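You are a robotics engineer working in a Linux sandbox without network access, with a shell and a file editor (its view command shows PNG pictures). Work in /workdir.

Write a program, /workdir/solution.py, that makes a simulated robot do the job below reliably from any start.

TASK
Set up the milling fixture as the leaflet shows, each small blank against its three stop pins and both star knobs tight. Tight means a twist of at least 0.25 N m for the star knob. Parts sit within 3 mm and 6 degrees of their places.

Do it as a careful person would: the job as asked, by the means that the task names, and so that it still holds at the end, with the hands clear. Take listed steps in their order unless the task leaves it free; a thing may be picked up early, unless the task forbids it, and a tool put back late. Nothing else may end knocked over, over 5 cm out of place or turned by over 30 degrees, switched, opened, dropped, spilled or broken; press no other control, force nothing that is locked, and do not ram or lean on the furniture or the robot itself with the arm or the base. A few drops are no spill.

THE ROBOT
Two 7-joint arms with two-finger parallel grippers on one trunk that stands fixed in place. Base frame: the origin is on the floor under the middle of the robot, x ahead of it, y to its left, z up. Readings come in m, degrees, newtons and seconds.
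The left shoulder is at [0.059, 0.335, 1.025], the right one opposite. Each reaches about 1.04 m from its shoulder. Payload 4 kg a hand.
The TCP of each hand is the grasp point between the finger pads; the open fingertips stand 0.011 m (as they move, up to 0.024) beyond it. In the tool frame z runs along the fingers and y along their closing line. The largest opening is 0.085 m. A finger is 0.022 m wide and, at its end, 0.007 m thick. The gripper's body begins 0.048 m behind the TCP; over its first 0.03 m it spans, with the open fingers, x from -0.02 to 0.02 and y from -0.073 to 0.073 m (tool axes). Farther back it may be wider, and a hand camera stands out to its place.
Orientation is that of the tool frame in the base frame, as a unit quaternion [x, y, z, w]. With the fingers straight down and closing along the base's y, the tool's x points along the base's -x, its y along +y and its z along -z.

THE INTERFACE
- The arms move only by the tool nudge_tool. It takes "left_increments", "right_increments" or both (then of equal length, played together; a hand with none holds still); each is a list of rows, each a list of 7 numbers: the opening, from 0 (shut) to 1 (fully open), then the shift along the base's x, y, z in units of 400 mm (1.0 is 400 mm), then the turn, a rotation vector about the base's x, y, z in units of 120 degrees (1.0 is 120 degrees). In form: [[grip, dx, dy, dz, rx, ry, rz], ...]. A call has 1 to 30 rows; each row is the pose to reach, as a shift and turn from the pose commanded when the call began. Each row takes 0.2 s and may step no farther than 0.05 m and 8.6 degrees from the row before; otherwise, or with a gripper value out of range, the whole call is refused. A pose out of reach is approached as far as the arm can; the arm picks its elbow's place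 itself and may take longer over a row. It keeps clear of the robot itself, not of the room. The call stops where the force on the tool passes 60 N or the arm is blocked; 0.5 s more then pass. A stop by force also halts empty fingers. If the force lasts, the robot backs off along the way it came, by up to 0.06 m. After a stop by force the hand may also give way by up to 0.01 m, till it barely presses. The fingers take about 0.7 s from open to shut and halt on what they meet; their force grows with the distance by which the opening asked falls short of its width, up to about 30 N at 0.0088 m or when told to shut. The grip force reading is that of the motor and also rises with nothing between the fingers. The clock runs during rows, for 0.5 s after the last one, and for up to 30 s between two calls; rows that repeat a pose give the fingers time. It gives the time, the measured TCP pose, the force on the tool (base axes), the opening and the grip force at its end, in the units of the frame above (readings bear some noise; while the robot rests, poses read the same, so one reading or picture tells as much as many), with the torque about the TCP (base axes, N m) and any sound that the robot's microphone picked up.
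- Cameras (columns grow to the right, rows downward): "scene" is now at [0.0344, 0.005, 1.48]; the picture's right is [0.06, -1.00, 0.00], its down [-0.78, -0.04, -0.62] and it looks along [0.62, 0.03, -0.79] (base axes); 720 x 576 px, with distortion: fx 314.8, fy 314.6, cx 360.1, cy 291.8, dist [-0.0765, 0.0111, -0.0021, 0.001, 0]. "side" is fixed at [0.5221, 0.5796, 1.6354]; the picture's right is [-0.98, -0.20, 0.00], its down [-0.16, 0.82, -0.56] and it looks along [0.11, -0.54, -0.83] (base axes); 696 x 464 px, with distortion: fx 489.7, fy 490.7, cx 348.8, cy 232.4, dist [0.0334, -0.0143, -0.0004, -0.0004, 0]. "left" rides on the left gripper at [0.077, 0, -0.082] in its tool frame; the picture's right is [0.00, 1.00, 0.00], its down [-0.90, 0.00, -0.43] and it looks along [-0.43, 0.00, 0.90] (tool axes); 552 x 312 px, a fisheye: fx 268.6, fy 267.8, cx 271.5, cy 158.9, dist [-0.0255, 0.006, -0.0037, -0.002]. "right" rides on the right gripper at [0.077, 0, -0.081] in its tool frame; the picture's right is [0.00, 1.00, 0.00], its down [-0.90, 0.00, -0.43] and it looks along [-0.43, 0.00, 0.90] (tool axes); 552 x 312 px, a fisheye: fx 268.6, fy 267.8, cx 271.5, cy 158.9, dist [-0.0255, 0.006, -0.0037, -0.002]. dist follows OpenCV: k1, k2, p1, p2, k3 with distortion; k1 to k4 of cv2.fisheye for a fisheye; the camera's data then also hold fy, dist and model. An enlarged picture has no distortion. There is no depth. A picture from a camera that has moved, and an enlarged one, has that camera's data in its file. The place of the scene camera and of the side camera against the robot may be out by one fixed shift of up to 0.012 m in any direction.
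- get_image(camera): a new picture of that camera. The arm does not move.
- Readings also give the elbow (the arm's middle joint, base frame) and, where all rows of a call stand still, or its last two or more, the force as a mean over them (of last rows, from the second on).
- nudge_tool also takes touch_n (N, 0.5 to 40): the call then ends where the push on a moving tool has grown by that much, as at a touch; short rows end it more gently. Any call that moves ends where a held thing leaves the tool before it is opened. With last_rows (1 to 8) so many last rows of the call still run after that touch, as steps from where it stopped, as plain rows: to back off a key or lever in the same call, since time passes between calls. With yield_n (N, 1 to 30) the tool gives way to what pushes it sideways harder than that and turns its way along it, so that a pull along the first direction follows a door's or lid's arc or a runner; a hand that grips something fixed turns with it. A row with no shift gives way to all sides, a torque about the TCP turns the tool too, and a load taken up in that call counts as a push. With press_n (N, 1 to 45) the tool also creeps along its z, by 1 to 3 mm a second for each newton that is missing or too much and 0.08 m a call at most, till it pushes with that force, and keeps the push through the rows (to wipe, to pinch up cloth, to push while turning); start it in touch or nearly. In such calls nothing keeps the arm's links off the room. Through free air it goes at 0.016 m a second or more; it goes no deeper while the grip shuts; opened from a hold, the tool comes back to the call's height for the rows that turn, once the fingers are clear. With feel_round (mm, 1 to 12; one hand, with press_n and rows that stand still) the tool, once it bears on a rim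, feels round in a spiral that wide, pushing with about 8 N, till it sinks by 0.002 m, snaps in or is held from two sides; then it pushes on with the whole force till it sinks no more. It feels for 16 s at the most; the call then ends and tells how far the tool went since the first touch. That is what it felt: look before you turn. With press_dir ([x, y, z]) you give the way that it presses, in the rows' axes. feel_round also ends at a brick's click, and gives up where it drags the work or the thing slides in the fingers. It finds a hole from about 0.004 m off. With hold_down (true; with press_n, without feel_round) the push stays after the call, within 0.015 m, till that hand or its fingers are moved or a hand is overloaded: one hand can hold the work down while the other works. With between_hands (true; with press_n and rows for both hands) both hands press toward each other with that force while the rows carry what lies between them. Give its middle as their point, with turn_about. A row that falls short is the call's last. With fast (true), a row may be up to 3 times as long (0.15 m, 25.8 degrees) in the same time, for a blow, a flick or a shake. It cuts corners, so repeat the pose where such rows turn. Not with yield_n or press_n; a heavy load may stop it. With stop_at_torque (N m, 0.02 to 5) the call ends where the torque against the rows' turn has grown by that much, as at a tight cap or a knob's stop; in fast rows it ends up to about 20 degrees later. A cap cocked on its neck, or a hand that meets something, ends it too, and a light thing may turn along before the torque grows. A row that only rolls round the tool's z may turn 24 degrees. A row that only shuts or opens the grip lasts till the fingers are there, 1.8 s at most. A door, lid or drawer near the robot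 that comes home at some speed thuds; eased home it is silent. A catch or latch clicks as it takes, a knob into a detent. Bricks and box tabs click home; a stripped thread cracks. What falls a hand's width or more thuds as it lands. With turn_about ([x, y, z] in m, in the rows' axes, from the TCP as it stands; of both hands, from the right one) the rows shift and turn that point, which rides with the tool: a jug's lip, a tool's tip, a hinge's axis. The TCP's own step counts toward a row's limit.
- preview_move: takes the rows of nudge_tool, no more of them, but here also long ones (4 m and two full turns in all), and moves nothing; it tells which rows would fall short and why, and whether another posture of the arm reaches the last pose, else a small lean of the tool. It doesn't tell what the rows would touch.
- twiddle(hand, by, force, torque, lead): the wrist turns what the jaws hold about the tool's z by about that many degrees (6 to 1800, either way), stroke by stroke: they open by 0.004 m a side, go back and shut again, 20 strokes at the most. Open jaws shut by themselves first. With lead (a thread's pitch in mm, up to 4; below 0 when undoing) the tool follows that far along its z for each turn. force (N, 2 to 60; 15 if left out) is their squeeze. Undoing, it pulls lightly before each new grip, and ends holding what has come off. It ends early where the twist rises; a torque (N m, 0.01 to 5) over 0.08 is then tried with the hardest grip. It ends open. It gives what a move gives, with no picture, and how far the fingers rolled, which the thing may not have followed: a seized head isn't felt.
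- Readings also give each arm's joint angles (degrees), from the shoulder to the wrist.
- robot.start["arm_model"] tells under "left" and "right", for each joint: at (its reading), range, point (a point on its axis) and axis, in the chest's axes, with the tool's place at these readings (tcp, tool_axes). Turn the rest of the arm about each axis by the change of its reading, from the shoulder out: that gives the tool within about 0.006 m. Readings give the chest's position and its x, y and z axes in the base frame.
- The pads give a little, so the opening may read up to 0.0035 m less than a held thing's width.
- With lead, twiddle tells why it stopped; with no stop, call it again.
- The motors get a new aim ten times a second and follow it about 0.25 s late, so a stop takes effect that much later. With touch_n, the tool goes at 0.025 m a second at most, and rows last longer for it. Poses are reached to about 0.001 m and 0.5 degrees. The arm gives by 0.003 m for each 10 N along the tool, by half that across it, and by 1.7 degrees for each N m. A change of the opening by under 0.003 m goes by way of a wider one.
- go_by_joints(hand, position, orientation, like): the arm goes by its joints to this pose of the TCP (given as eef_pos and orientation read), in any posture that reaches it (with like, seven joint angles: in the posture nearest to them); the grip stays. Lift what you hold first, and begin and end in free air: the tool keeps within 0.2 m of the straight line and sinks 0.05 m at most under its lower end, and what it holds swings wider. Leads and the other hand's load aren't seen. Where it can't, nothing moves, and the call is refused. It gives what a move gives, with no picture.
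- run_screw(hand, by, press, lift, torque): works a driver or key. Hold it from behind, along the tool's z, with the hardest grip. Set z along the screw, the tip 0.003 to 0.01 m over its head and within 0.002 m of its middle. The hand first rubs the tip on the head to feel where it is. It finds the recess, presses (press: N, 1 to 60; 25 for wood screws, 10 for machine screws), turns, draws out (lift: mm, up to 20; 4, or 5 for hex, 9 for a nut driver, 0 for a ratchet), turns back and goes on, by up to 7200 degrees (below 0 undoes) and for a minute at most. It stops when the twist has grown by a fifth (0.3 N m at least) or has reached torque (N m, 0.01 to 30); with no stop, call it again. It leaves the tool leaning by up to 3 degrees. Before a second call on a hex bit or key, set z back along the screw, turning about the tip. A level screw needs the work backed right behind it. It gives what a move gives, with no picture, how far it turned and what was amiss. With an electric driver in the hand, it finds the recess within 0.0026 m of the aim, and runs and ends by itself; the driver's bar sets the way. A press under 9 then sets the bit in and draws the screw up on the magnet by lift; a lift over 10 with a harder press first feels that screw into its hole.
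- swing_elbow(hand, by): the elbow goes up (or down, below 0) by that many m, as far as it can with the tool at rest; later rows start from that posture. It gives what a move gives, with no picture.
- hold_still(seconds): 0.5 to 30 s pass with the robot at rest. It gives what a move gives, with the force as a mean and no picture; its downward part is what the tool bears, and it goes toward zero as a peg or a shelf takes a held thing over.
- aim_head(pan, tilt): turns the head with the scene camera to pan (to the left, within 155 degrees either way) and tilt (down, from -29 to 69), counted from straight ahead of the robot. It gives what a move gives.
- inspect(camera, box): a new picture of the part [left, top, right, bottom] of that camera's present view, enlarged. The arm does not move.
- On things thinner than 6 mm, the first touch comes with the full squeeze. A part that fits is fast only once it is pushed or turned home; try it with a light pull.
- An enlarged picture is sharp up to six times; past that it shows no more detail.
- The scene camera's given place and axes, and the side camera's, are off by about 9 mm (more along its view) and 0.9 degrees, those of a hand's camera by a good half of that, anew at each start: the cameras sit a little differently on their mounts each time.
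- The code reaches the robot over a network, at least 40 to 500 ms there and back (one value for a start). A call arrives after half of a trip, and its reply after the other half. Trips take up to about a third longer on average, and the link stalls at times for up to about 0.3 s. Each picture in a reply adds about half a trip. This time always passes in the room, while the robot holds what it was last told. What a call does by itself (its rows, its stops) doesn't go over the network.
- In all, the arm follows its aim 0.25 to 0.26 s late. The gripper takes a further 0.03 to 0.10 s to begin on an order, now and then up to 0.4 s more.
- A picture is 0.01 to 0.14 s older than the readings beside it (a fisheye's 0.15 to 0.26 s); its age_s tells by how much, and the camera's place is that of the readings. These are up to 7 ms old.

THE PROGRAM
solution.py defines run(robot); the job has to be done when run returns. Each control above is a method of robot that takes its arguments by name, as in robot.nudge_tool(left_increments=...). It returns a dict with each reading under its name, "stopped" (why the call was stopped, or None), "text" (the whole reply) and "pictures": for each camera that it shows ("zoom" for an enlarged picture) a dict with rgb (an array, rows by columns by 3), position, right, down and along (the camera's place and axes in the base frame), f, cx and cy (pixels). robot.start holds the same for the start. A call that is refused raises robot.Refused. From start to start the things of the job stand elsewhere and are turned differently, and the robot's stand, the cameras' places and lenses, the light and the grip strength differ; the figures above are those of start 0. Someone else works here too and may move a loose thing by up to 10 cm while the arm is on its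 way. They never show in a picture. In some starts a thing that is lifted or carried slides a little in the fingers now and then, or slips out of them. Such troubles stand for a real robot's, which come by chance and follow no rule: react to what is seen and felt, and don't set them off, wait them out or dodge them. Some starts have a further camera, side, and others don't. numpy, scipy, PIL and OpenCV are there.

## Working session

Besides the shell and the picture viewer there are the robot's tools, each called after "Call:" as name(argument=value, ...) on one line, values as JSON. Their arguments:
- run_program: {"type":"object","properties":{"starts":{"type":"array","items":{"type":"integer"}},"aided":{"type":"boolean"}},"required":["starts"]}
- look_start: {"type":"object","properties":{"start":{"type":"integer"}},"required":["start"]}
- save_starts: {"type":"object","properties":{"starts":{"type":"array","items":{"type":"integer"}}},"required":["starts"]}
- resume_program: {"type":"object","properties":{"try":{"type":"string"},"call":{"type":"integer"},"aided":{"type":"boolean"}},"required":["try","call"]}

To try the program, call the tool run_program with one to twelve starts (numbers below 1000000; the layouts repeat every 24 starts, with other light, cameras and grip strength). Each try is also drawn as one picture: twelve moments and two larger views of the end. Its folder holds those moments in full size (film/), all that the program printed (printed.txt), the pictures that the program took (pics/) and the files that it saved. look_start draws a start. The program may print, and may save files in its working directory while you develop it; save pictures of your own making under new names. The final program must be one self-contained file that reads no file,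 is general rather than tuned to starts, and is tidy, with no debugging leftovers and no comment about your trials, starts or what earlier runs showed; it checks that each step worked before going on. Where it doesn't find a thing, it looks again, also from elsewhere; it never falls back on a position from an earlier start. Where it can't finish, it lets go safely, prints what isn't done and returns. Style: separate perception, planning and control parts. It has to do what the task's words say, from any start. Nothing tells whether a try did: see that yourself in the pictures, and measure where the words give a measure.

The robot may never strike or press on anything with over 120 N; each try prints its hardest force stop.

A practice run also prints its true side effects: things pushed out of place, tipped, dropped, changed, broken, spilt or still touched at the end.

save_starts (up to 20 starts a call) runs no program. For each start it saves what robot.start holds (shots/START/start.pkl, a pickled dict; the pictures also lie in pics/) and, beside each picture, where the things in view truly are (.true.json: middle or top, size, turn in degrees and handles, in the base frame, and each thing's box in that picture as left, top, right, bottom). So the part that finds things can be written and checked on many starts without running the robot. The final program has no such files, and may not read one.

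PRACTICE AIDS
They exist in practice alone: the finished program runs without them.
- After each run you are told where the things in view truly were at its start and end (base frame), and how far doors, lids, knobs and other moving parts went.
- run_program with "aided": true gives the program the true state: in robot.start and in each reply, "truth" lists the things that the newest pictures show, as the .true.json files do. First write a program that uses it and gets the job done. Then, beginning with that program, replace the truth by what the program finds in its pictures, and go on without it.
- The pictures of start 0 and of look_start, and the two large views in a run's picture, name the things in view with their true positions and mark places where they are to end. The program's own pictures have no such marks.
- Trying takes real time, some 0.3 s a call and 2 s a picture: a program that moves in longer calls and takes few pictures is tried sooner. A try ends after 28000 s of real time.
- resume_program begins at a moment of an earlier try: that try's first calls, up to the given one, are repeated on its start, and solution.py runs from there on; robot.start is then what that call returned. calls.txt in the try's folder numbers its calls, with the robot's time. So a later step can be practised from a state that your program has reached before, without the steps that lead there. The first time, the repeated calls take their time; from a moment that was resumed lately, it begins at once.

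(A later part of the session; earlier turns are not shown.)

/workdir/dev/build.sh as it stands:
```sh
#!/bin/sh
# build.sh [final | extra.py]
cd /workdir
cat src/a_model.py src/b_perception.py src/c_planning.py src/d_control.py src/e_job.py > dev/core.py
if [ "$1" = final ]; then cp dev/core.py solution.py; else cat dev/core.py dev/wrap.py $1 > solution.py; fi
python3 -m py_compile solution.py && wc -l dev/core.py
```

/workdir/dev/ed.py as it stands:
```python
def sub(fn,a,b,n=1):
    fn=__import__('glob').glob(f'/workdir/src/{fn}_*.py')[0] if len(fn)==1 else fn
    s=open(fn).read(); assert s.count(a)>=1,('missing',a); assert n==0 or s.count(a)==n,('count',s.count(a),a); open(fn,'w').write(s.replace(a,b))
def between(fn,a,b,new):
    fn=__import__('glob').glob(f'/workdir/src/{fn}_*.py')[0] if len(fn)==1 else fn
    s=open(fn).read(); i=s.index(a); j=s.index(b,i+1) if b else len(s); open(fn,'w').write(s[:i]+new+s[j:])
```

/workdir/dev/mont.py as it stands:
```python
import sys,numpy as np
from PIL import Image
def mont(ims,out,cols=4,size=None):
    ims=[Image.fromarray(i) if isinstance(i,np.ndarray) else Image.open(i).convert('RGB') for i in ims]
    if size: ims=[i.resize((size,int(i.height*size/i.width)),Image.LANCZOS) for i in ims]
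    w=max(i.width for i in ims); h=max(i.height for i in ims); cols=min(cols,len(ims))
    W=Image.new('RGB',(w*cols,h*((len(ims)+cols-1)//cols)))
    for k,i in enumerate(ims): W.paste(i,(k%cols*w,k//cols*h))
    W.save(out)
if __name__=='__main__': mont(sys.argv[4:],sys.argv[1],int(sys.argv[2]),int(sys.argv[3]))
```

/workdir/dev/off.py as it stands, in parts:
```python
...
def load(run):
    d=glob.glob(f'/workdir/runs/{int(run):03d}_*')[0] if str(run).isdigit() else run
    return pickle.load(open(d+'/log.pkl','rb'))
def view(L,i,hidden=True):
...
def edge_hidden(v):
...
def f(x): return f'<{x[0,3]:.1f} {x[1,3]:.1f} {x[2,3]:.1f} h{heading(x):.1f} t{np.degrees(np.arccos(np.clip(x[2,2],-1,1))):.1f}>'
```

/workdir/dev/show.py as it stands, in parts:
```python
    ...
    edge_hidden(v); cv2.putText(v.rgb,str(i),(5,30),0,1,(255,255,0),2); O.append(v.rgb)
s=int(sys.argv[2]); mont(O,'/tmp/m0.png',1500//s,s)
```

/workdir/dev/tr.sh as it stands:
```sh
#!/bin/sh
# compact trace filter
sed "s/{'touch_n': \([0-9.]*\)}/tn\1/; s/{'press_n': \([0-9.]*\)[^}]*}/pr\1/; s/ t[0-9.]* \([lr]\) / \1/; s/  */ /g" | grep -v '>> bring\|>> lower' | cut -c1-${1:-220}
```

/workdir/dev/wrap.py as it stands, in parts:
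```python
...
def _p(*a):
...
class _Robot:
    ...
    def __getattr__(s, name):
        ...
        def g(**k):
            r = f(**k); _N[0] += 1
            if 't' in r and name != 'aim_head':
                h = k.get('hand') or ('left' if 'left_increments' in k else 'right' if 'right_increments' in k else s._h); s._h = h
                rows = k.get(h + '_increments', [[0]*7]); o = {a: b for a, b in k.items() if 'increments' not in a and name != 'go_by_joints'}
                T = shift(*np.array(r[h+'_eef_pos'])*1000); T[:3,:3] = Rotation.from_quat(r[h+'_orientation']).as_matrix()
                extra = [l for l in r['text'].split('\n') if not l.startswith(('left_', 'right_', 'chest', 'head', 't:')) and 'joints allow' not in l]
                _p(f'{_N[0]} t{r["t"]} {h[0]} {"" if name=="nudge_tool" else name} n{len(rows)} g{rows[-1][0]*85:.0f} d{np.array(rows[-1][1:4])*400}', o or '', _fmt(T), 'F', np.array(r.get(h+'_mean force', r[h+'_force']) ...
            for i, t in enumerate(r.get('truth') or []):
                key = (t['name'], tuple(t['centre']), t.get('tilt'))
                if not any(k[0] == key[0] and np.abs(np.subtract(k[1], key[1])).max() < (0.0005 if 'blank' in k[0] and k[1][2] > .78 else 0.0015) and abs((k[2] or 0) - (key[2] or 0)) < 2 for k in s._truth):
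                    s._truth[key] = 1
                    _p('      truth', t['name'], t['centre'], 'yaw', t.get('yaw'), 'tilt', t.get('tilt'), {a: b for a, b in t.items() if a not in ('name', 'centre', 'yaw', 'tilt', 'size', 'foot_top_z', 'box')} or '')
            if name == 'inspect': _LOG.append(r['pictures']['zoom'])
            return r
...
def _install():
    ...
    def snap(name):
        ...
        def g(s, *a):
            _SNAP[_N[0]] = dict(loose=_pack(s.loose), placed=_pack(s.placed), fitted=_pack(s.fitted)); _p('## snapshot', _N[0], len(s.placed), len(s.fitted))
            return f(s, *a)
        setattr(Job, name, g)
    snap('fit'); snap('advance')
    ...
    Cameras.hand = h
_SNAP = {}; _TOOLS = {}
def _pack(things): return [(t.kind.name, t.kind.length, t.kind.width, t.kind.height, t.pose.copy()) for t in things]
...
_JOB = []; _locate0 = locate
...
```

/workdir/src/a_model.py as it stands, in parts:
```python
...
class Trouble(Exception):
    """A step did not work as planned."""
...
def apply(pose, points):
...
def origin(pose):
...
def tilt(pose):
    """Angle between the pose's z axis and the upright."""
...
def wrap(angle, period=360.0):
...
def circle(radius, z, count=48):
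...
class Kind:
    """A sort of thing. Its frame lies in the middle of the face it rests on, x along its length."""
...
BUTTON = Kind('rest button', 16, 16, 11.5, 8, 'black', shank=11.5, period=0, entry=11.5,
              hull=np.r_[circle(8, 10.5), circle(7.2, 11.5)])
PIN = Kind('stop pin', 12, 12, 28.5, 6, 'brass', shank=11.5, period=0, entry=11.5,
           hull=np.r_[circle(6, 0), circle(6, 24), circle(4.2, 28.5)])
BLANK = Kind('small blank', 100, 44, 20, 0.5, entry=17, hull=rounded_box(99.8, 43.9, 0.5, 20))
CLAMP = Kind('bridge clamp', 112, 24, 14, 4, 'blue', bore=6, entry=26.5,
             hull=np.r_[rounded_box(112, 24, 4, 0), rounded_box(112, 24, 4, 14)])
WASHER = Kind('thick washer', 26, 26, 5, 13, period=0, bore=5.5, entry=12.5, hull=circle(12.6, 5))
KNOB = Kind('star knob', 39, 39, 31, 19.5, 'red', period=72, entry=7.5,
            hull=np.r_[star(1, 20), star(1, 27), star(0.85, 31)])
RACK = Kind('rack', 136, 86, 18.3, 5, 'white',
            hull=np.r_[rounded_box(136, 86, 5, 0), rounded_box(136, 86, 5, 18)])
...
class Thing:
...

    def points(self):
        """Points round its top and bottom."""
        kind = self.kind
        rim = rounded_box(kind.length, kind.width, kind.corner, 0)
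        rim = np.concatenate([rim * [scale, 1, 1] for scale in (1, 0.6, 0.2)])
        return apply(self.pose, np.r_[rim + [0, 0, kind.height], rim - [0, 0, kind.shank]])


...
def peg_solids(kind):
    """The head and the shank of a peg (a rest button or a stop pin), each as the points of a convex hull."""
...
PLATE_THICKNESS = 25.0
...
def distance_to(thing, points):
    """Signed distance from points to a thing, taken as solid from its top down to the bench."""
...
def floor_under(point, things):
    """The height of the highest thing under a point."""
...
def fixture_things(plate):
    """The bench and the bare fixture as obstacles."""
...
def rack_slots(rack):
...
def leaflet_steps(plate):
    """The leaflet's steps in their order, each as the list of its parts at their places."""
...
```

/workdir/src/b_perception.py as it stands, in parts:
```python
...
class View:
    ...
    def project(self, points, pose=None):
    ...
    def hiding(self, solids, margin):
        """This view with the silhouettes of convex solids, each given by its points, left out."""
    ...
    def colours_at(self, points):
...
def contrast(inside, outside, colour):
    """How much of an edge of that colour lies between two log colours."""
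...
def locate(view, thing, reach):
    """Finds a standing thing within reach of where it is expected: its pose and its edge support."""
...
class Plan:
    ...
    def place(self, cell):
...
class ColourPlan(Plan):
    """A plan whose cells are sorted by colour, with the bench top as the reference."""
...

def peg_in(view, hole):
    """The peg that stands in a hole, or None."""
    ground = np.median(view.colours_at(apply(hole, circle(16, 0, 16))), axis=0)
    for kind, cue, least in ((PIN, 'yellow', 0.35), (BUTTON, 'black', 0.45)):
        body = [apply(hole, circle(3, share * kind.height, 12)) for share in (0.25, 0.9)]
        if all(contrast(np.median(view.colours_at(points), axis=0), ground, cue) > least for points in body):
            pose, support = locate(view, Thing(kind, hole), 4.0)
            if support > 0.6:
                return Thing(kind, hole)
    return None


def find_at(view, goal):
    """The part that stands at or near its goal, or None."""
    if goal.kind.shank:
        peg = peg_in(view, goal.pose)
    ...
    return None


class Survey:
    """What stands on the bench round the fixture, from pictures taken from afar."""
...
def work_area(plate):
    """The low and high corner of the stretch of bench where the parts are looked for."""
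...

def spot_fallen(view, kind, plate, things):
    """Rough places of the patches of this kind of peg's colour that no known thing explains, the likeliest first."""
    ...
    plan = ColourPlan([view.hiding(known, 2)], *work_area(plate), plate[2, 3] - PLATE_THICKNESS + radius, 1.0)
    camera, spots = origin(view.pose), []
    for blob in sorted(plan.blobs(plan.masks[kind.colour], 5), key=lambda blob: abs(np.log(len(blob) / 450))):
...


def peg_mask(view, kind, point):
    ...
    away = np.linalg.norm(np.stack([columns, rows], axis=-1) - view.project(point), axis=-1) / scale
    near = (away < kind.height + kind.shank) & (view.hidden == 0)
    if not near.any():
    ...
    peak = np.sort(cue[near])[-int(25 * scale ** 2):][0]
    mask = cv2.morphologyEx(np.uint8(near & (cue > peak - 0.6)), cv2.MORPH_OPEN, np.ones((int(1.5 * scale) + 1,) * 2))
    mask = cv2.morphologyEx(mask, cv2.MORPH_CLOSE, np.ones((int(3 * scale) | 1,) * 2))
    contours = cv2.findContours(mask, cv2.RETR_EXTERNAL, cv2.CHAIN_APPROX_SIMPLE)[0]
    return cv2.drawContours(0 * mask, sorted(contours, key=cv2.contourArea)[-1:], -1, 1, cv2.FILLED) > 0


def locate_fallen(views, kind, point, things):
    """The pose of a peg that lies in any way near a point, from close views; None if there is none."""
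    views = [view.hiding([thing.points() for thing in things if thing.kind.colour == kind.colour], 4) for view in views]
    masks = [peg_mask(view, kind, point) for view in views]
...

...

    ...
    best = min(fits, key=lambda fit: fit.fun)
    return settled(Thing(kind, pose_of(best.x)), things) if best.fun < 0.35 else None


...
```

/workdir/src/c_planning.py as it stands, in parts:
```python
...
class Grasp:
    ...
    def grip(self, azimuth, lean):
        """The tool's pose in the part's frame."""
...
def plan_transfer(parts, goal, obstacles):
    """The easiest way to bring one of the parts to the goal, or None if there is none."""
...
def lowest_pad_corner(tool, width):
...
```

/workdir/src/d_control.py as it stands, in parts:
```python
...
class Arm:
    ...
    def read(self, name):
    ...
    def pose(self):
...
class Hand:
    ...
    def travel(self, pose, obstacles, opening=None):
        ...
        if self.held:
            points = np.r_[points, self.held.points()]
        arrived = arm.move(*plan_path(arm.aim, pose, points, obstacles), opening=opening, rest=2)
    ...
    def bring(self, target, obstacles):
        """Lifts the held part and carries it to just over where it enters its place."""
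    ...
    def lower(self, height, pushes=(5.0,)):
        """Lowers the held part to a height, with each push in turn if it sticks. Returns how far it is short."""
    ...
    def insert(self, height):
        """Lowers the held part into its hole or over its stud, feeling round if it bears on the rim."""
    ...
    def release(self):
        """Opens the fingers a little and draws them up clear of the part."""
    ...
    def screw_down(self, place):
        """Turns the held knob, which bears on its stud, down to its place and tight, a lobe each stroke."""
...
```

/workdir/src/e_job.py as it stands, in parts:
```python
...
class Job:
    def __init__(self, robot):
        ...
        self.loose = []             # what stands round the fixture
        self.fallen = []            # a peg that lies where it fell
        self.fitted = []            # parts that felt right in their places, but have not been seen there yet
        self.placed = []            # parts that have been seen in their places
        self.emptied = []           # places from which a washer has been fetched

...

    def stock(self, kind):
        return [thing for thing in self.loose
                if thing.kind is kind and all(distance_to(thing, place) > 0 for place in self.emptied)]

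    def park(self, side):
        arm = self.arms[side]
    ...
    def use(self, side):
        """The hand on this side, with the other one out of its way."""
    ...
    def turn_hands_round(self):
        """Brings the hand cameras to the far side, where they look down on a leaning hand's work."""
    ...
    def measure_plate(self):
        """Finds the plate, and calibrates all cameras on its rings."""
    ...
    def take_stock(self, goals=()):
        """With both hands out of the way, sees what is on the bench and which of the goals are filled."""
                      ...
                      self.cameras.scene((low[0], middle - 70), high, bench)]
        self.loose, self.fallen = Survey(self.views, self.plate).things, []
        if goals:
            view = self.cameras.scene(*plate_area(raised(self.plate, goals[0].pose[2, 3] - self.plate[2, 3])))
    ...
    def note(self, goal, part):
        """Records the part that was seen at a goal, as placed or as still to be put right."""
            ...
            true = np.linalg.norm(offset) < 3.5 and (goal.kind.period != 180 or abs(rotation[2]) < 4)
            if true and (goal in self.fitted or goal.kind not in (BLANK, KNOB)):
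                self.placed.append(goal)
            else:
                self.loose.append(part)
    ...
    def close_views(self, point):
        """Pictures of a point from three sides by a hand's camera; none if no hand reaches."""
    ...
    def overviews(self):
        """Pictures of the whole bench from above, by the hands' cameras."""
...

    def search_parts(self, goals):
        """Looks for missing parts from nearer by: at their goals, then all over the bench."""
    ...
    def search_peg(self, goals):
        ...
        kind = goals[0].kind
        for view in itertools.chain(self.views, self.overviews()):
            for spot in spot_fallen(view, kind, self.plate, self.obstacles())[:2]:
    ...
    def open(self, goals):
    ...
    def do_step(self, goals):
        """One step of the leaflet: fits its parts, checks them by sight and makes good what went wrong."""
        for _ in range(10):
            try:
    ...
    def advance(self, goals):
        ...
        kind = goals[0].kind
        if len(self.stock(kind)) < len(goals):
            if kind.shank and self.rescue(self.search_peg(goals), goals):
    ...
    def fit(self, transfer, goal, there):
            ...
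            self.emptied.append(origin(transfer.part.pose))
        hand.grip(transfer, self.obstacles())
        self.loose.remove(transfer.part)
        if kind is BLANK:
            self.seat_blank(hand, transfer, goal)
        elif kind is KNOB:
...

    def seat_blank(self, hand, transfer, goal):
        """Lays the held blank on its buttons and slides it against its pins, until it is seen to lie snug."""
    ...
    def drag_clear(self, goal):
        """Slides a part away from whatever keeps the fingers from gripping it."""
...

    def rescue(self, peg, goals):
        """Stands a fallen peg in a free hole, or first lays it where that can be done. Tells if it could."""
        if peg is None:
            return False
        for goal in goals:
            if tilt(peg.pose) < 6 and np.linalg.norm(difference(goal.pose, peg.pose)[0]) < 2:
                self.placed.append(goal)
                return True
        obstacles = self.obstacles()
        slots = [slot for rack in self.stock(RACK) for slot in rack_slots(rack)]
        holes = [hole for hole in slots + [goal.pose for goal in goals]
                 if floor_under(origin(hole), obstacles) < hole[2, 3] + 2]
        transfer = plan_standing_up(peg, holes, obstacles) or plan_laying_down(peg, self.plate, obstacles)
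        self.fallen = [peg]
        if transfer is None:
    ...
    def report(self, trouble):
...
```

```bash
cd /workdir/dev; d=$(ls -d ../runs/* | tail -1); echo $d; grep -v "truth.*tilt 0" $d/trace.txt | ./tr.sh 230
```

```text
../runs/017_start4
>> take_stock [5]
59 l n12 g0 d[-151.2 212.7 113.6] <500.4 457.7 997.4 h15.2 t15.1> F [-0.3 0.3 0.2] T [-0.02, 0.01, 0.04] w0.2/25 
 truth rest button [0.668, 0.415, 0.748] yaw -153.0 tilt 90 
 survey (view0, view1) rack<594.2 291.5 740.7 h74.7 t0.0> rack<582.5 -203.0 740.7 h86.9 t0.0> star knob<616.3 122.9 740.7 h20.5 t0.0> star knob<625.8 24.5 740.7 h12.3 t0.0> bridge clamp<744.9 -245.8 740.7 h173.8 t0.0> bridge clamp
>> search_peg [5]
 = spot_fallen view0 rest button <724.6 39.8 765.7 h0.0 t0.0> [51] -> ([643.5 100.4 749.2]) 0.1s
63 l n14 g70 d[ 150.4 -292.2 -162.5] <650.7 163.6 839.5 h-30.0 t19.9> F [ 0.4 -0.3 -0.3] T [-0.02, 0.01, 0.0] w70.4/0 q [6, 42, -10, 90, 2, 29, 15] 
65 l n6 g70 d[ -59.9 -102.1 -4.6] <589.3 63.1 834.9 h-30.0 t19.9> F [ 0.1 -0.3 -0.1] T [0.03, -0.01, 0.01] w70.4/0 
67 l n6 g70 d[ 1. 68.6 -19.1] <589.4 131.8 813.5 h-30.2 t45.1> F [-0.2 0.3 0.6] T [0.02, -0.03, 0.0] w70.4/0 
 = locate_fallen (view3, view4, view5) rest button [643.5 100.4 749.2] [51] -> None 0.3s
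 = spot_fallen view1 rest button <724.6 39.8 765.7 h0.0 t0.0> [51] -> ([665.5 412.3 749.2]) 0.1s
69 l n12 g70 d[ 48.1 341.7 19.5] <640.5 473.2 833.7 h-0.1 t20.2> F [0.2 0.5 0.2] T [0.0, 0.01, -0.04] w70.4/0 
71 l n6 g70 d[ -0.2 -120.1 0.2] <640.0 349.7 833.9 h-0.1 t20.2> F [-0.3 -0.5 -0.1] T [-0.01, 0.02, 0.0] w70.4/0 
73 l n6 g70 d[-33.9 60.4 -19. ] <606.2 411.7 814.2 h-0.2 t44.9> F [-0.5 0.2 0.4] T [-0.03, -0.01, 0.02] w70.4/0 
 = settled rest button<667.5 415.1 748.3 h-63.8 t88.4> [51] -> rest button<667.5 415.1 748.7 h116.2 t90.0> 0.0s
 = locate_fallen (view6, view7, view8) rest button [665.5 412.3 749.2] [51] -> rest button<667.5 415.1 748.7 h116.2 t90.0> 0.3s
 = search_peg [5] -> rest button<667.5 415.1 748.7 h116.2 t90.0> 1.1s
>> rescue rest button<667.5 415.1 748.7 h116.2 t90.0> [5]
 = plan_standing_up rest button<667.5 415.1 748.7 h116.2 t90.0> [7] [51] -> Transfer('left', rest button<667.5 415.1 748.7 h116.2 t90.0>, <-19.7 -0.0 17.5 h-0.0 t60.0>, 16, <722.6 93.8 771.0 h-15.0 t0.0>, 5.94, 16) 0.1s
>> grip Transfer('left', rest button<667.5 415.1 748.7 h116.2 t90.0>, <-19.7 -0.0 17.5 h-0.0 t60.0>, 16, <722.6 93.8 771.0 h-15.0 t0.0>, 5.94, 16) [52]
75 l n14 g32 d[ 69.6 -12.7 -20.7] <675.3 400.3 794.2 h-63.9 t30.0> F [-0.1 -0.2 0. ] T [-0.03, 0.01, -0.02] w32.2/0 q [2, 69, -9, 41, 33, 88, 49] 
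76 l n7 g32 d[ -0. -0.1 -26.4] tn5.0 <675.1 400.3 767.7 h-63.8 t30.0> F [ 0.2 -0.3 0. ] T [0.01, 0.02, 0.0] w32.2/0 
77 l n2 g32 d[ 0.1 -0.7 0.5] <675.3 399.2 767.8 h-63.8 t30.0> F [0.1 1.2 1.3] T [0.0, 0.01, 0.01] w32.2/0 
78 l n3 g0 d[0. 0. 0.] <675.3 399.2 767.8 h-63.8 t30.0> F [ 0. -0.1 0.1] T [0.01, -0.01, 0.02] w15.9/32 
79 l n5 g0 d[ 0. 0. 19.5] <673.6 398.4 787.8 h-63.8 t30.0> F [-0.5 -0.2 -0.2] T [-0.01, 0.01, 0.01] w15.9/32 
 truth rest button [0.665, 0.415, 0.768] yaw -153.0 tilt 90 
80 l n18 g0 d[ 29. -300.1 24.2] <701.9 98.4 811.3 h-14.6 t60.1> F [ 0.2 0.4 -0.1] T [0.03, 0.03, -0.03] w15.9/32 q [23, 54, 0, 112, -8, -46, 1] 
81 l n3 g0 d[ 0.3 0.1 -8.9] tn4.0 <703.5 99.0 801.7 h-14.6 t60.1> F [ 0.7 -0.4 0.6] T [0.03, 0.01, 0.0] w15.9/32 
82 l n2 g0 d[ 0.4 -0.2 1.2] <703.4 98.0 803.0 h-15.6 t60.0> F [-0.8 -0.2 0.2] T [-0.02, 0.03, -0.01] w15.9/32 
83 l n2 g0 d[0.5 0.6 0.2] <704.8 99.1 804.4 h-15.6 t60.0> F [ 1.1 0.1 -0.9] T [0.0, -0.01, 0.0] w15.9/32 
84 l n2 g0 d[-0.6 -0.3 -1. ] <703.5 99.1 803.0 h-14.7 t60.1> F [0. 0.2 0.4] T [0.03, -0.01, -0.04] w15.9/32 
>> insert 770.95
85 l n8 g0 d[ 0. 0. -14.3] tn5.0 <704.8 99.6 792.3 h-14.7 t60.3> F [-0.7 1. 0.2] T [-0.01, -0.02, 0.01] w15.9/32 STOP touch 
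86 l n4 g0 d[ 0. 0. -3.7] tn7.0 <704.6 99.1 791.7 h-14.6 t60.5> F [-2.5 0.7 3.5] T [0.0, 0.0, -0.04] w15.9/32 
 = lower 770.95 (5.00, 7.00) -> 3.15 0.0s
87 l n4 g0 d[ 0. 0. -3.1] tn10.0 <704.6 98.9 785.7 h-14.7 t60.3> F [-1.6 0.5 1.9] T [0.04, -0.03, 0.01] w15.9/32 
 truth rest button [0.724, 0.094, 0.767] yaw -63.0 tilt 3 
 = lower 770.95 (10.00, 12.00) -> -2.89 0.0s
88 l n3 g23 d[0. 0. 0.] <704.9 98.7 785.7 h-14.7 t60.3> F [-0.2 0.2 0.1] T [0.02, -0.01, 0.02] w22.4/0 
89 l n5 g23 d[ 0. 0. 26.5] <704.5 98.6 812.5 h-14.7 t60.3> F [0. 0.2 0.3] T [-0.01, -0.01, 0.01] w22.4/0 
 = rescue rest button<667.5 415.1 748.7 h116.2 t90.0> [5] -> True 0.2s
>> take_stock [5]
90 l n16 g23 d[-204.7 350.7 187.9] <500.9 451.6 1000.7 h14.8 t15.1> F [-0.5 0.2 0.2] T [0.0, -0.03, 0.02] w22.4/0 q [3, 13, 23, 103, -8, 49, 8] 
91 lgo_by_joints n1 g0 d[0 0 0] <500.0 450.1 1000.5 h15.2 t14.9> F [ 0.2 0.4 -0.1] T [0.01, 0.02, 0.01] w22.4/0 q [-15, 12, 0, 102, 0, 49, 0] 
 survey (view9, view10) rack<594.2 291.5 740.7 h74.6 t0.0> rack<582.6 -202.9 740.7 h86.9 t0.0> star knob<616.3 122.8 740.7 h20.6 t0.0> star knob<625.9 24.5 740.7 h12.9 t0.0> bridge clamp<745.0 -245.8 740.7 h173.7 t0.0> bridge clam
 = locate view11 rest button<722.6 93.8 765.7 h0.0 t0.0> 4.00 -> (<722.9 93.7 765.7 h0.0 t0.0>, 0.62) 0.0s
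```

```bash
cd /workdir/dev; cat > fal.py <<'E'
"""fal.py RUN [k ...]: close views of fallen pegs with masks and fit"""
from off import *
import re
known={k.name:k for k in vars(core).values() if isinstance(k,Kind)}
def unpack(items): return [Thing(known.get(n) or Kind(n,l,w,h,1),p) for n,l,w,h,p in items]
O=[]
for a in sys.argv[1:]:
    r,_,ks=a.partition(':'); d='/workdir/runs/'+r; L=load(d); T=open(d+'/trace.txt').read()
    for m in re.finditer(r'= locate_fallen \(view(\d+).*?\) ([a-z ]+) \[(.*?)\]',T):
        i=int(m[1])
        if ks and str(i) not in ks.split(','): continue
        kind=known[m[2]]; p=np.array(m[3].split(),float); vs=[view(L,i+k) for k in range(3)]
        c=[c for c in L['snap'] if c<=vs[0].call]; things=fixture_things(L['plate'])+(sum([unpack(x) for x in L['snap'][max(c)].values()],[]) if c else [])
        core._dbg=[]; mini=core.minimize
        def mm(*a,**k): x=mini(*a,**k); core._dbg.append(x.fun); return x
        pm=core.peg_mask; M=[]
        def pp(v,*a): x=pm(v,*a); M.append((v,x)); return x
        core.minimize=mm; core.peg_mask=pp; peg=locate_fallen(vs,kind,p,things); core.minimize=mini; core.peg_mask=pm
        print(r,i,peg and f(peg.pose),np.array(core._dbg))
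        for v,mask in M[-3:]:
            edge_hidden(v); cv2.drawContours(v.rgb,cv2.findContours(np.uint8(mask),0,1)[0],-1,(255,0,0),2)
            for s in peg_solids(kind) if peg else []: cv2.polylines(v.rgb,[cv2.convexHull(np.int32(v.project(apply(peg.pose,s))))],True,(0,255,0),2)
            cv2.putText(v.rgb,str(i),(5,50),0,2,(255,255,0),3); O.append(v.rgb)
mont(O,'/tmp/m0.png',6 if len(O)>9 else 3,250 if len(O)>9 else 400)
E
python3 fal.py 017_start4; python3 - <<'E'
from off import *
L=load('../runs/017_start4'); v=view(L,11)
for g in leaflet_steps(L['plate'])[0]:
    k=replace(BUTTON,hull=peg_solids(BUTTON)[0]); p,s=locate(v,Thing(k,g.pose),4); print(origin(p)-origin(g.pose),s)
E
```

```text
017_start4 3 None [0.86 0.86 0.86 0.86 0.87]
017_start4 6 <667.5 415.1 748.7 h116.2 t90.0> [0.08 0.13 0.08 0.08 0.13]
[-0.26  0.47  0.  ] 0.5277777777777778
[-1.36  0.7   0.  ] 0.3194444444444444
[-1.32  0.17  0.  ] 0.3333333333333333
[-1.46 -0.42  0.  ] 0.3333333333333333
[ 0.45 -0.1   0.  ] 0.5416666666666666
[-1.35  0.1   0.  ] 0.3333333333333333
```

View /tmp/m0.png

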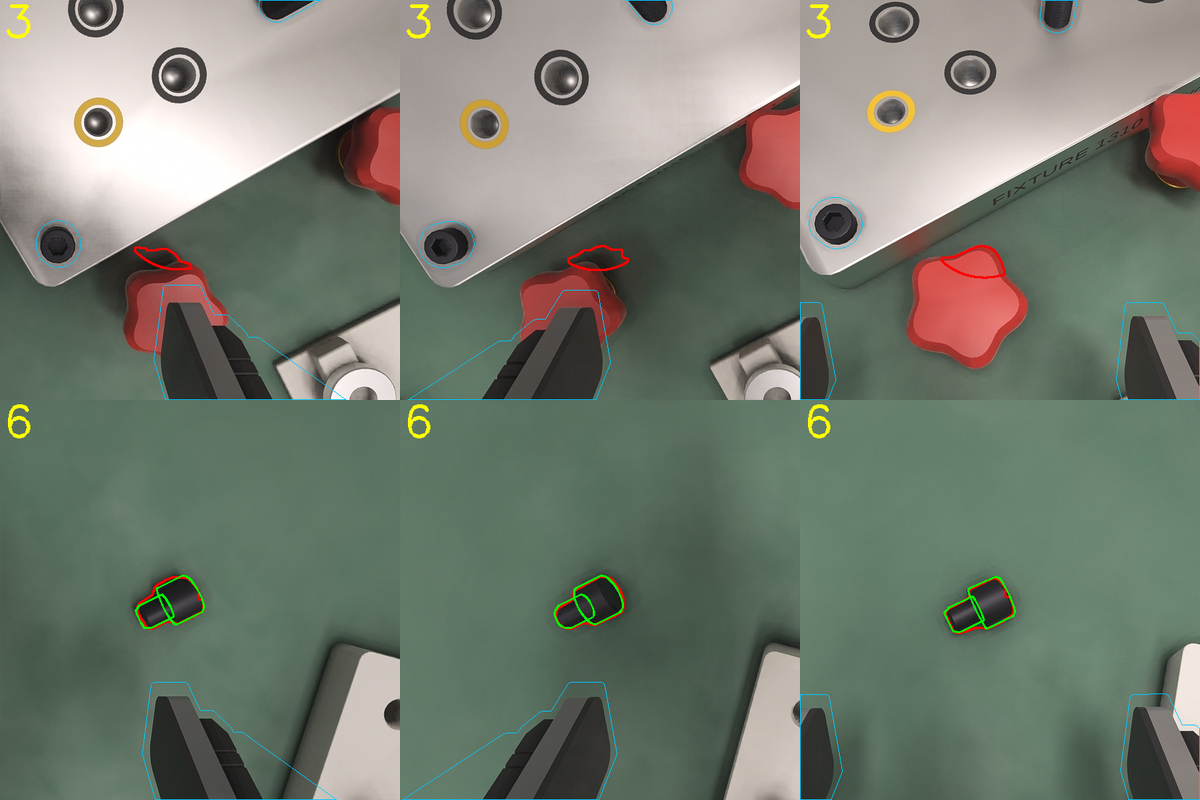

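```bash
cd /workdir/dev; python3 - <<'E'
from ed import *
between('b',"def peg_in","def find_at",'''def peg_in(view, hole):
    """The peg that seems to stand in a hole, or None."""
    ground = np.median(view.colours_at(apply(hole, circle(16, 0, 16))), axis=0)
    for kind, cue, least in ((PIN, 'yellow', 0.35), (BUTTON, 'black', 0.55)):
        foot, top, above = (np.median(contrast(view.colours_at(apply(hole, circle(3, z, 12))), ground, cue))
                            for z in (3, kind.height - 1, kind.height + kind.width))
        if min(foot, top) > least and above < least:
            return Thing(kind, hole)
    return None


''')
between('b',"def spot_fallen","    camera, spots",'''def unexplained(view, kind, things, margin):
    """The view without the known things that could be taken for this kind of peg."""
    return view.hiding([thing.points() for thing in things
                        if thing.kind.colour in (kind.colour, 'red', 'blue')], margin)


def spot_fallen(view, kind, plate, things):
    """Rough places of the patches of a peg's colour that no known thing explains, the likeliest first."""
    radius = kind.width / 2
    plan = ColourPlan([unexplained(view, kind, things, 2)], *work_area(plate),
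                      plate[2, 3] - PLATE_THICKNESS + radius, 1.0)
''')
sub('b',"[view.hiding([thing.points() for thing in things if thing.kind.colour == kind.colour], 4) for view in views]","[unexplained(view, kind, things, 4) for view in views]")
sub('b',"""    mask = cv2.morphologyEx(np.uint8(near & (cue > peak - 0.6)), cv2.MORPH_OPEN, np.ones((int(1.5 * scale) + 1,) * 2))
    mask = cv2.morphologyEx(mask, cv2.MORPH_CLOSE, np.ones((int(3 * scale) | 1,) * 2))
    contours = cv2.findContours(mask, cv2.RETR_EXTERNAL, cv2.CHAIN_APPROX_SIMPLE)[0]
    return cv2.drawContours(0 * mask, sorted(contours, key=cv2.contourArea)[-1:], -1, 1, cv2.FILLED) > 0
""","""    mask = np.uint8(near & (cue > peak - 0.6))
    for operation, size in ((cv2.MORPH_CLOSE, 1.5), (cv2.MORPH_OPEN, 3.5), (cv2.MORPH_CLOSE, 4.0)):
        mask = cv2.morphologyEx(mask, operation, cv2.getStructuringElement(cv2.MORPH_ELLIPSE, (int(size * scale) | 1,) * 2))
    return mask > 0
""")
sub('b',"near = (away < kind.height + kind.shank) &","near = (away < (kind.height + kind.shank) / 2 + 12) &")
sub('b',"best.fun < 0.35","best.fun < 0.5")
sub('a','''    def points(self):
        """Points round its top and bottom."""''','''    def points(self, depth=0.0):
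        """Points round its top, and at a depth below the face it rests on."""''')
sub('a',"rim - [0, 0, kind.shank]","rim - [0, 0, depth]")
sub('d',"self.held.points()]","self.held.points(self.held.kind.shank)]")
sub('e',"# places from which a washer has been fetched","# places in the racks and the tray that a hand has gone to")
between('e',"    def stock(","    def park",'''    def stock(self, kind):
        return [thing for thing in self.loose if thing.kind is kind]

''')
sub('e',"""        self.loose, self.fallen = Survey(self.views, self.plate).things, []
""","""        self.fallen = []
        self.loose = [thing for thing in Survey(self.views, self.plate).things if not thing.is_among(self.emptied)]
""")
sub('a',"    def points(self, depth",'''    def is_among(self, things):
        """Whether one of the things is of its kind and at its place."""
        return any(thing.kind is self.kind and distance_to(thing, origin(self.pose)) < 0 for thing in things)

    def points(self, depth''')
sub('e',"""            if true and (goal in self.fitted or goal.kind not in (BLANK, KNOB)):
                self.placed.append(goal)
            else:""","""            if true and (goal in self.fitted or goal.kind in (CLAMP, WASHER)):
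                self.placed.append(goal)
            elif not goal.kind.shank:""")
between('e',"    def search_parts","        for view in itertools.chain",'''    def search_goals(self, goals):
        """Looks from near by for parts at their goals."""
        for goal in goals:
            if not goal.is_among(self.loose):
                parts = (find_at(view, goal) for view in self.close_views(origin(goal.pose)))
                self.note(goal, next(filter(None, parts), None))

    def search_bench(self):
        """Looks from above for things that the scene camera has missed."""
        self.emptied = []
        self.loose += [thing for thing in Survey(list(self.overviews()), self.plate).things
                       if not thing.is_among(self.loose)]

    def search_peg(self, kind):
        """Looks for a peg that is neither in its rack nor in its place."""
''')
sub('e',"for _ in range(10):","for _ in range(14):")
between('e',"        if len(self.stock(kind)) < len(goals):","    def seat_blank",'''
        def lacking():
            return len(self.stock(kind)) < len(self.open(goals))

        if lacking() and not kind.shank:
            self.search_goals(goals)
        if lacking() and (not kind.shank or len(self.stock(RACK)) < 2):
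            self.search_bench()
        if lacking() and kind.shank and self.rescue(self.search_peg(kind), goals):
            return
        for goal in self.open(goals):
            there = [part for part in self.stock(kind) if goal.is_among([part])]
            transfer = plan_transfer(there or self.stock(kind), goal, self.obstacles())
            if transfer is None:
                self.drag_clear(goal)
                return
            self.fit(transfer, goal)

    def fit(self, transfer, goal):
        """Takes a part, brings it to its goal and seats it."""
        hand, kind, height = self.use(transfer.side), goal.kind, goal.pose[2, 3]
        if kind in (BUTTON, PIN, WASHER):
            self.emptied.append(transfer.part)
        hand.grip(transfer, self.obstacles())
        self.loose.remove(transfer.part)
        if kind is BLANK:
            self.seat_blank(hand, transfer, goal)
        elif kind is KNOB:
            if not goal.is_among([transfer.part]):
                hand.bring(transfer.target, self.obstacles())
                if abs(hand.lower(height) - kind.entry) > 2.5:
                    raise Trouble('the star knob does not bear squarely on its stud')
            hand.screw_down(goal.pose)
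            hand.release()
        else:
            hand.bring(transfer.target, self.obstacles())
            hand.insert(height + max(-0.3, 1 - lowest_pad_corner(transfer.grip, transfer.width)))
            hand.release()
        self.fitted.append(goal)

''')
between('e',"    def rescue","        transfer = plan_standing_up",'''    def rescue(self, peg, goals):
        """Stands a stray peg in a free hole, or first lays it where that can be done. Tells if it moved it."""
        if peg is None:
            return False
        obstacles = self.obstacles()
        slots = [slot for rack in self.stock(RACK) for slot in rack_slots(rack)]
        holes = [hole for hole in slots + [goal.pose for goal in goals]
                 if floor_under(origin(hole), obstacles) < hole[2, 3] + 2]
        self.emptied = []
        if tilt(peg.pose) < 6 and any(np.linalg.norm(origin(hole) - origin(peg.pose)) < 3 for hole in holes):
            self.placed += [goal for goal in goals if goal.is_among([peg])]
            self.loose += [] if peg.is_among(goals) else [peg]
            return False
''')
sub('e',"""        hand.grip(transfer, self.obstacles())
        hand.bring(transfer.target, obstacles)
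""","""        hand.grip(transfer, self.obstacles())
        self.emptied.append(Thing(peg.kind, transfer.target))
        hand.bring(transfer.target, obstacles)
""")
w='/workdir/dev/wrap.py'
sub(w,"            r = f(**k); _N[0] += 1","            _inject(k); r = f(**k); _N[0] += 1")
sub(w,"_SNAP = {}; _TOOLS = {}",'''_SNAP = {}; _TOOLS = {}; _DROP = {}; _ARM = [None]; _RNG = np.random.default_rng()
def _inject(k):
    if not _ARM[0] or 'touch_n' in k: return
    h = _JOB[0].hands[_ARM[0]]; rows = k.get(_ARM[0] + '_increments')
    if h.held and rows and len(rows) > 6:
        i = _RNG.integers(0, len(rows) - 2); _ARM[0] = None; _p('## DROP row', i, 'of', len(rows))
        rows += [list(rows[-1]) for _ in range(min(3, 30 - len(rows)))]
        for r in rows[i:i + 2]: r[0] = (h.arm.width + 10) / 85''')
sub(w,"""            return f(s, *a)
        setattr""","""            if name == 'fit' and _DROP.get(a[1].kind):
                _ARM[0] = a[0].side if _DROP[a[1].kind].pop(0) else None
            return f(s, *a)
        setattr""")
E
cat > drop1.py <<'E'
def _main(robot):
    _DROP.update({BUTTON: list(_RNG.permutation([1,1,1,0,0,0])), PIN: list(_RNG.permutation([1,1,0,0,0,0]))})
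    job = Job(robot); job.turn_hands_round(); job.measure_plate(); job.take_stock()
    for goals in leaflet_steps(job.plate):
        try: job.do_step(goals)
        except Trouble as t:
            job.report(t)
            if goals[0].kind is not BUTTON: return
        if goals[0].kind is PIN and len(job.placed) < 12: return
E
./build.sh dev/drop1.py; python3 plan_test.py ../runs/015_start{0,10,7} ../runs/011_start[19] | grep rack
```

```text
1661 dev/core.py
../runs/015_start0 {'rack': 2, 'utton': 3, 'p pin': 6, ' knob': 2, 'clamp': 2, 'blank': 2, ' tray': 2, 'asher': 2, 'kdrop': 13} 3.4s [[array([623.74, 306.64, 765.97]), array([612.77, 351.21, 765.97]), array([634.81, 262.18, 765.97])], [array([910.17, -53.54, 813.05]), array([ 896.13, -133.29,  832.95]), array([ 896.21, -169.9 ,  827.61]), array([ 902.38, -122.23,  817.9 ]), array([1044.59,  455.87,  746.06])]]
../runs/015_start10 {'rack': 2, 'utton': 5, 'p pin': 6, ' knob': 2, 'clamp': 2, 'blank': 2, ' tray': 2, 'asher': 2, 'kdrop': 13} 3.6s [[array([638.83, 327.73, 766.38])], [array([1046.05,  457.61,  745.92])]]
../runs/015_start7 {'rack': 2, 'utton': 3, 'p pin': 6, ' knob': 2, 'clamp': 2, 'blank': 2, ' tray': 2, 'asher': 2, 'kdrop': 13} 3.4s [[array([685.77, 375.69, 766.55]), array([683.06, 329.86, 766.55]), array([680.46, 284.16, 766.55])], [array([1044.79,  457.65,  746.04])]]
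../runs/011_start1 {'rack': 2, 'utton': 3, 'p pin': 6, ' knob': 2, 'clamp': 2, 'blank': 2, ' tray': 2, 'asher': 2, 'kdrop': 13} 3.5s [[array([628.03, 352.53, 767.1 ]), array([624.36, 306.84, 767.1 ]), array([621.19, 261.17, 767.1 ])], [array([910.85,  32.02, 788.67]), array([ 919.38, -108.03,  818.55]), array([917.2 , -59.11, 829.82]), array([1045.39,  458.37,  747.02]), array([913.42,  21.12, 810.22]), array([911.32,  32.02, 788.67])]]
../runs/011_start9 {'rack': 2, 'utton': 3, 'p pin': 6, ' knob': 2, 'clamp': 2, 'blank': 2, ' tray': 2, 'asher': 2, 'kdrop': 13} 3.2s [[array([597.93, 317.99, 766.75]), array([604.48, 226.56, 766.75]), array([601.3 , 272.21, 766.75])], [array([1043.79,  456.51,  746.72])]]
```

Call:
run_program(starts=[2,6,5,9], aided=true)

```text
start 2: the program ran to its end; ended at 618 s after 344 calls; force stops 0; side effects: none; picture: runs/018_start2/film.png
truly, at the start (base frame, m): rest button middle [0.577, 0.335, 0.759], turned -82.0 degrees; rest button middle [0.583, 0.29, 0.759], turned -82.0 degrees; rest button middle [0.59, 0.244, 0.759], turned -82.0 degrees; rest button middle [0.622, 0.342, 0.759], turned -82.0 degrees; rest button middle [0.629, 0.296, 0.759], turned -82.0 degrees; rest button middle [0.635, 0.251, 0.759], turned -82.0 degrees; stop pin middle [0.564, -0.178, 0.767], turned -76.0 degrees; stop pin middle [0.575, -0.223, 0.767], turned -76.0 degrees; stop pin middle [0.586, -0.268, 0.767], turned -76.0 degrees; stop pin middle [0.608, -0.167, 0.767], turned -76.0 degrees; stop pin middle [0.62, -0.212, 0.767], turned -76.0 degrees; stop pin middle [0.631, -0.256, 0.767], turned -76.0 degrees; small blank middle [0.772, 0.183, 0.75], turned -91.0 degrees; bridge clamp middle [0.766, 0.341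, 0.747], turned 30.0 degrees; thick washer middle [0.553, 0.047, 0.754], turned -92.0 degrees; small blank middle [0.773, -0.157, 0.75], turned -105.0 degrees
truly, at the end (base frame, m): rest button middle [0.723, -0.014, 0.765], turned -60.0 degrees; rest button middle [0.755, 0.0, 0.765], turned -70.0 degrees; rest button middle [0.755, 0.08, 0.765], turned -119.0 degrees; rest button middle [0.723, 0.094, 0.765], turned -110.0 degrees; rest button middle [0.689, 0.0, 0.765], turned -55.0 degrees; rest button middle [0.689, 0.08, 0.765], turned -84.0 degrees; stop pin middle [0.564, -0.178, 0.767], turned -76.0 degrees; stop pin middle [0.575, -0.223, 0.767], turned -76.0 degrees; stop pin middle [0.586, -0.268, 0.767], turned -76.0 degrees; stop pin middle [0.608, -0.167, 0.767], turned -76.0 degrees; stop pin middle [0.781, 0.106, 0.77], turned -23.0 degrees; stop pin middle [0.631, -0.256, 0.767], turned -76.0 degrees; small blank middle [0.772, 0.183, 0.75], turned -91.0 degrees; bridge clamp middle [0.766, 0.341, 0.747], turned 30.0 degrees; thick washer middle [0.553, 0.047, 0.754], turned -92.0 degrees; small blank middle [0.773, -0.157, 0.75], turned -105.0 degrees
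Trying again, as a rest button slipped out of the fingers.
Trying again, as a rest button slipped out of the fingers.
Trying again, as a rest button slipped out of the fingers.
Trying again, as no rest button lies where it can be taken.
Trying again, as no rest button lies where it can be taken.
Trying again, as a stop pin slipped out of the fingers.
Trying again, as no stop pin lies where it can be taken.
Trying again, as no stop pin lies where it can be taken.
Trying again, as no stop pin lies where it can be taken.
Trying again, as no stop pin lies where it can be taken.
Trying again, as no stop pin lies where it can be taken.
Trying again, as no stop pin lies where it can be taken.
Trying again, as no stop pin lies where it can be taken.
Trying again, as no stop pin lies where it can be taken.
Trying again, as no stop pin lies where it can be taken.
Trying again, as no stop pin lies where it can be taken.
Trying again, as no stop pin lies where it can be taken.
Trying again, as no stop pin lies where it can be taken.
Trying again, as no stop pin lies where it can be taken.
Stopped, as a stop pin could not be fitted. Not fitted: 6 x stop pin, 2 x small blank, 2 x bridge clamp, 2 x thick washer, 2 x star knob
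real 741s cpu 90s

start 6: the program ran to its end; ended at 857 s after 453 calls; force stops 0; side effects: none; picture: runs/018_start6/film.png
truly, at the start (base frame, m): rest button middle [0.611, 0.323, 0.759], turned -101.0 degrees; rest button middle [0.602, 0.278, 0.759], turned -101.0 degrees; rest button middle [0.593, 0.233, 0.759], turned -101.0 degrees; rest button middle [0.656, 0.314, 0.759], turned -101.0 degrees; rest button middle [0.647, 0.269, 0.759], turned -101.0 degrees; rest button middle [0.639, 0.224, 0.759], turned -101.0 degrees; stop pin middle [0.54, -0.139, 0.767], turned -88.0 degrees; stop pin middle [0.542, -0.185, 0.767], turned -88.0 degrees; stop pin middle [0.543, -0.231, 0.767], turned -88.0 degrees; stop pin middle [0.586, -0.138, 0.767], turned -88.0 degrees; stop pin middle [0.587, -0.184, 0.767], turned -88.0 degrees; stop pin middle [0.589, -0.23, 0.767], turned -88.0 degrees; small blank middle [0.794, 0.184, 0.75], turned -98.0 degrees; bridge clamp middle [0.853, 0.286, 0.747], turned 32.0 degrees; thick washer middle [0.585, 0.047, 0.754], turned -104.0 degrees; small blank middle [0.702, -0.149, 0.75], turned -110.0 degrees
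truly, at the end (base frame, m): rest button middle [0.723, -0.014, 0.765], turned -89.0 degrees; rest button middle [0.755, 0.0, 0.765], turned -75.0 degrees; rest button middle [0.689, 0.0, 0.765], turned 169.0 degrees; rest button middle [0.755, 0.08, 0.765], turned -134.0 degrees; rest button middle [0.572, 0.444, 0.748], turned -3.0 degrees; rest button middle [0.723, 0.094, 0.765], turned -111.0 degrees; stop pin middle [0.781, 0.084, 0.773], turned -61.0 degrees; stop pin middle [0.689, -0.032, 0.773], turned -43.0 degrees; stop pin middle [0.781, -0.004, 0.773], turned -74.0 degrees; stop pin middle [0.759, 0.112, 0.773], turned -61.0 degrees; stop pin middle [0.689, 0.112, 0.773], turned -60.0 degrees; stop pin middle [0.759, -0.032, 0.773], turned -89.0 degrees; small blank middle [0.794, 0.184, 0.75], turned -98.0 degrees; bridge clamp middle [0.853, 0.286, 0.747], turned 32.0 degrees; thick washer middle [0.585, 0.047, 0.754], turned -104.0 degrees; small blank middle [0.702, -0.149, 0.75], turned -110.0 degrees
Trying again, as a rest button slipped out of the fingers.
Trying again, as the rest button did not go home.
Trying again, as no rest button lies where it can be taken.
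Trying again, as no rest button lies where it can be taken.
Trying again, as a rest button slipped out of the fingers.
Trying again, as a rest button slipped out of the fingers.
Trying again, as no rest button lies where it can be taken.
Stopped, as a rest button could not be fitted. Not fitted: 1 x rest button, 6 x stop pin, 2 x small blank, 2 x bridge clamp, 2 x thick washer, 2 x star knob
Trying again, as a stop pin slipped out of the fingers.
Trying again, as a stop pin slipped out of the fingers.
real 935s cpu 78s

start 5: the program ran to its end; ended at 1003 s after 563 calls; force stops 0; side effects: none; picture: runs/018_start5/film.png
truly, at the start (base frame, m): rest button middle [0.583, 0.333, 0.759], turned -103.0 degrees; rest button middle [0.573, 0.288, 0.759], turned -103.0 degrees; rest button middle [0.563, 0.244, 0.759], turned -103.0 degrees; rest button middle [0.628, 0.323, 0.759], turned -103.0 degrees; rest button middle [0.618, 0.278, 0.759], turned -103.0 degrees; rest button middle [0.608, 0.234, 0.759], turned -103.0 degrees; stop pin middle [0.643, -0.128, 0.767], turned -92.0 degrees; stop pin middle [0.642, -0.174, 0.767], turned -92.0 degrees; stop pin middle [0.64, -0.22, 0.767], turned -92.0 degrees; stop pin middle [0.689, -0.13, 0.767], turned -92.0 degrees; stop pin middle [0.688, -0.176, 0.767], turned -92.0 degrees; stop pin middle [0.686, -0.222, 0.767], turned -92.0 degrees; small blank middle [0.862, 0.225, 0.75], turned -119.0 degrees; bridge clamp middle [0.721, 0.282, 0.747], turned 35.0 degrees; thick washer middle [0.57, 0.054, 0.754], turned -69.0 degrees; small blank middle [0.859, -0.148, 0.75], turned -118.0 degrees
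truly, at the end (base frame, m): rest button middle [0.583, 0.333, 0.759], turned -102.0 degrees; rest button middle [0.573, 0.288, 0.759], turned -103.0 degrees; rest button middle [0.563, 0.243, 0.759], turned -103.0 degrees; rest button middle [0.628, 0.323, 0.759], turned -102.0 degrees; rest button middle [0.618, 0.278, 0.759], turned -103.0 degrees; rest button middle [0.704, 0.155, 0.772], turned -13.0 degrees; stop pin middle [0.781, 0.084, 0.773], turned -75.0 degrees; stop pin middle [0.781, -0.088, 0.746], turned 88.0 degrees; stop pin middle [0.689, 0.112, 0.773], turned -58.0 degrees; stop pin middle [0.759, 0.112, 0.773], turned -60.0 degrees; stop pin middle [0.689, -0.032, 0.773], turned -64.0 degrees; stop pin middle [0.781, -0.004, 0.773], turned -59.0 degrees; small blank middle [0.862, 0.225, 0.75], turned -119.0 degrees; bridge clamp middle [0.721, 0.282, 0.747], turned 35.0 degrees; thick washer middle [0.57, 0.054, 0.754], turned -69.0 degrees; small blank middle [0.859, -0.148, 0.75], turned -118.0 degrees
Trying again, as a rest button slipped out of the fingers.
Trying again, as a rest button slipped out of the fingers.
Trying again, as the fingers missed the rest button.
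Trying again, as a rest button slipped out of the fingers.
Stopped, as a rest button could not be fitted. Not fitted: 6 x rest button, 6 x stop pin, 2 x small blank, 2 x bridge clamp, 2 x thick washer, 2 x star knob
Trying again, as a stop pin slipped out of the fingers.
Trying again, as a stop pin slipped out of the fingers.
Trying again, as a stop pin slipped out of the fingers.
Trying again, as no stop pin lies where it can be taken.
Trying again, as no stop pin lies where it can be taken.
Trying again, as no stop pin lies where it can be taken.
Trying again, as no stop pin lies where it can be taken.
Trying again, as no stop pin lies where it can be taken.
Trying again, as no stop pin lies where it can be taken.
Trying again, as no stop pin lies where it can be taken.
Trying again, as no stop pin lies where it can be taken.
Trying again, as no stop pin lies where it can be taken.
Stopped, as a stop pin could not be fitted. Not fitted: 6 x rest button, 2 x stop pin, 2 x small blank, 2 x bridge clamp, 2 x thick washer, 2 x star knob
real 1156s cpu 145s

start 9: the program ran to its end; ended at 1265 s after 655 calls; force stops 0; side effects: none; picture: runs/018_start9/film.png
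truly, at the start (base frame, m): rest button middle [0.554, 0.316, 0.759], turned -86.0 degrees; rest button middle [0.557, 0.27, 0.759], turned -86.0 degrees; rest button middle [0.56, 0.224, 0.759], turned -86.0 degrees; rest button middle [0.6, 0.319, 0.759], turned -86.0 degrees; rest button middle [0.603, 0.273, 0.759], turned -86.0 degrees; rest button middle [0.606, 0.228, 0.759], turned -86.0 degrees; stop pin middle [0.602, -0.202, 0.767], turned -66.0 degrees; stop pin middle [0.62, -0.244, 0.767], turned -66.0 degrees; stop pin middle [0.639, -0.287, 0.767], turned -66.0 degrees; stop pin middle [0.644, -0.184, 0.767], turned -66.0 degrees; stop pin middle [0.663, -0.226, 0.767], turned -66.0 degrees; stop pin middle [0.681, -0.268, 0.767], turned -66.0 degrees; small blank middle [0.754, 0.222, 0.75], turned -115.0 degrees; bridge clamp middle [0.715, 0.347, 0.747], turned 2.0 degrees; thick washer middle [0.609, 0.057, 0.754], turned -81.0 degrees; small blank middle [0.842, -0.167, 0.75], turned -98.0 degrees
truly, at the end (base frame, m): rest button middle [0.723, -0.014, 0.765], turned -75.0 degrees; rest button middle [0.555, 0.225, 0.759], turned -99.0 degrees; rest button middle [0.595, 0.177, 0.748], turned -167.0 degrees; rest button middle [0.755, 0.0, 0.765], turned -70.0 degrees; rest button middle [0.723, 0.094, 0.765], turned 20.0 degrees; rest button middle [0.6, 0.228, 0.759], turned -78.0 degrees; stop pin middle [0.689, -0.032, 0.773], turned 56.0 degrees; stop pin middle [0.689, 0.112, 0.773], turned -30.0 degrees; stop pin middle [0.759, -0.032, 0.773], turned -133.0 degrees; stop pin middle [0.781, 0.084, 0.773], turned -30.0 degrees; stop pin middle [0.759, 0.112, 0.773], turned -14.0 degrees; stop pin middle [0.781, -0.004, 0.773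], turned -46.0 degrees; small blank middle [0.754, 0.222, 0.75], turned -115.0 degrees; bridge clamp middle [0.715, 0.347, 0.747], turned 2.0 degrees; thick washer middle [0.609, 0.057, 0.754], turned -81.0 degrees; small blank middle [0.842, -0.167, 0.75], turned -98.0 degrees
Trying again, as a rest button slipped out of the fingers.
Trying again, as a rest button slipped out of the fingers.
Trying again, as a rest button slipped out of the fingers.
Trying again, as the rest button did not go home.
Stopped, as a rest button could not be fitted. Not fitted: 4 x rest button, 6 x stop pin, 2 x small blank, 2 x bridge clamp, 2 x thick washer, 2 x star knob
Trying again, as a stop pin slipped out of the fingers.
Trying again, as the fingers missed the stop pin.
Trying again, as a stop pin slipped out of the fingers.
Trying again, as no stop pin lies where it can be taken.
real 1381s cpu 128s
```

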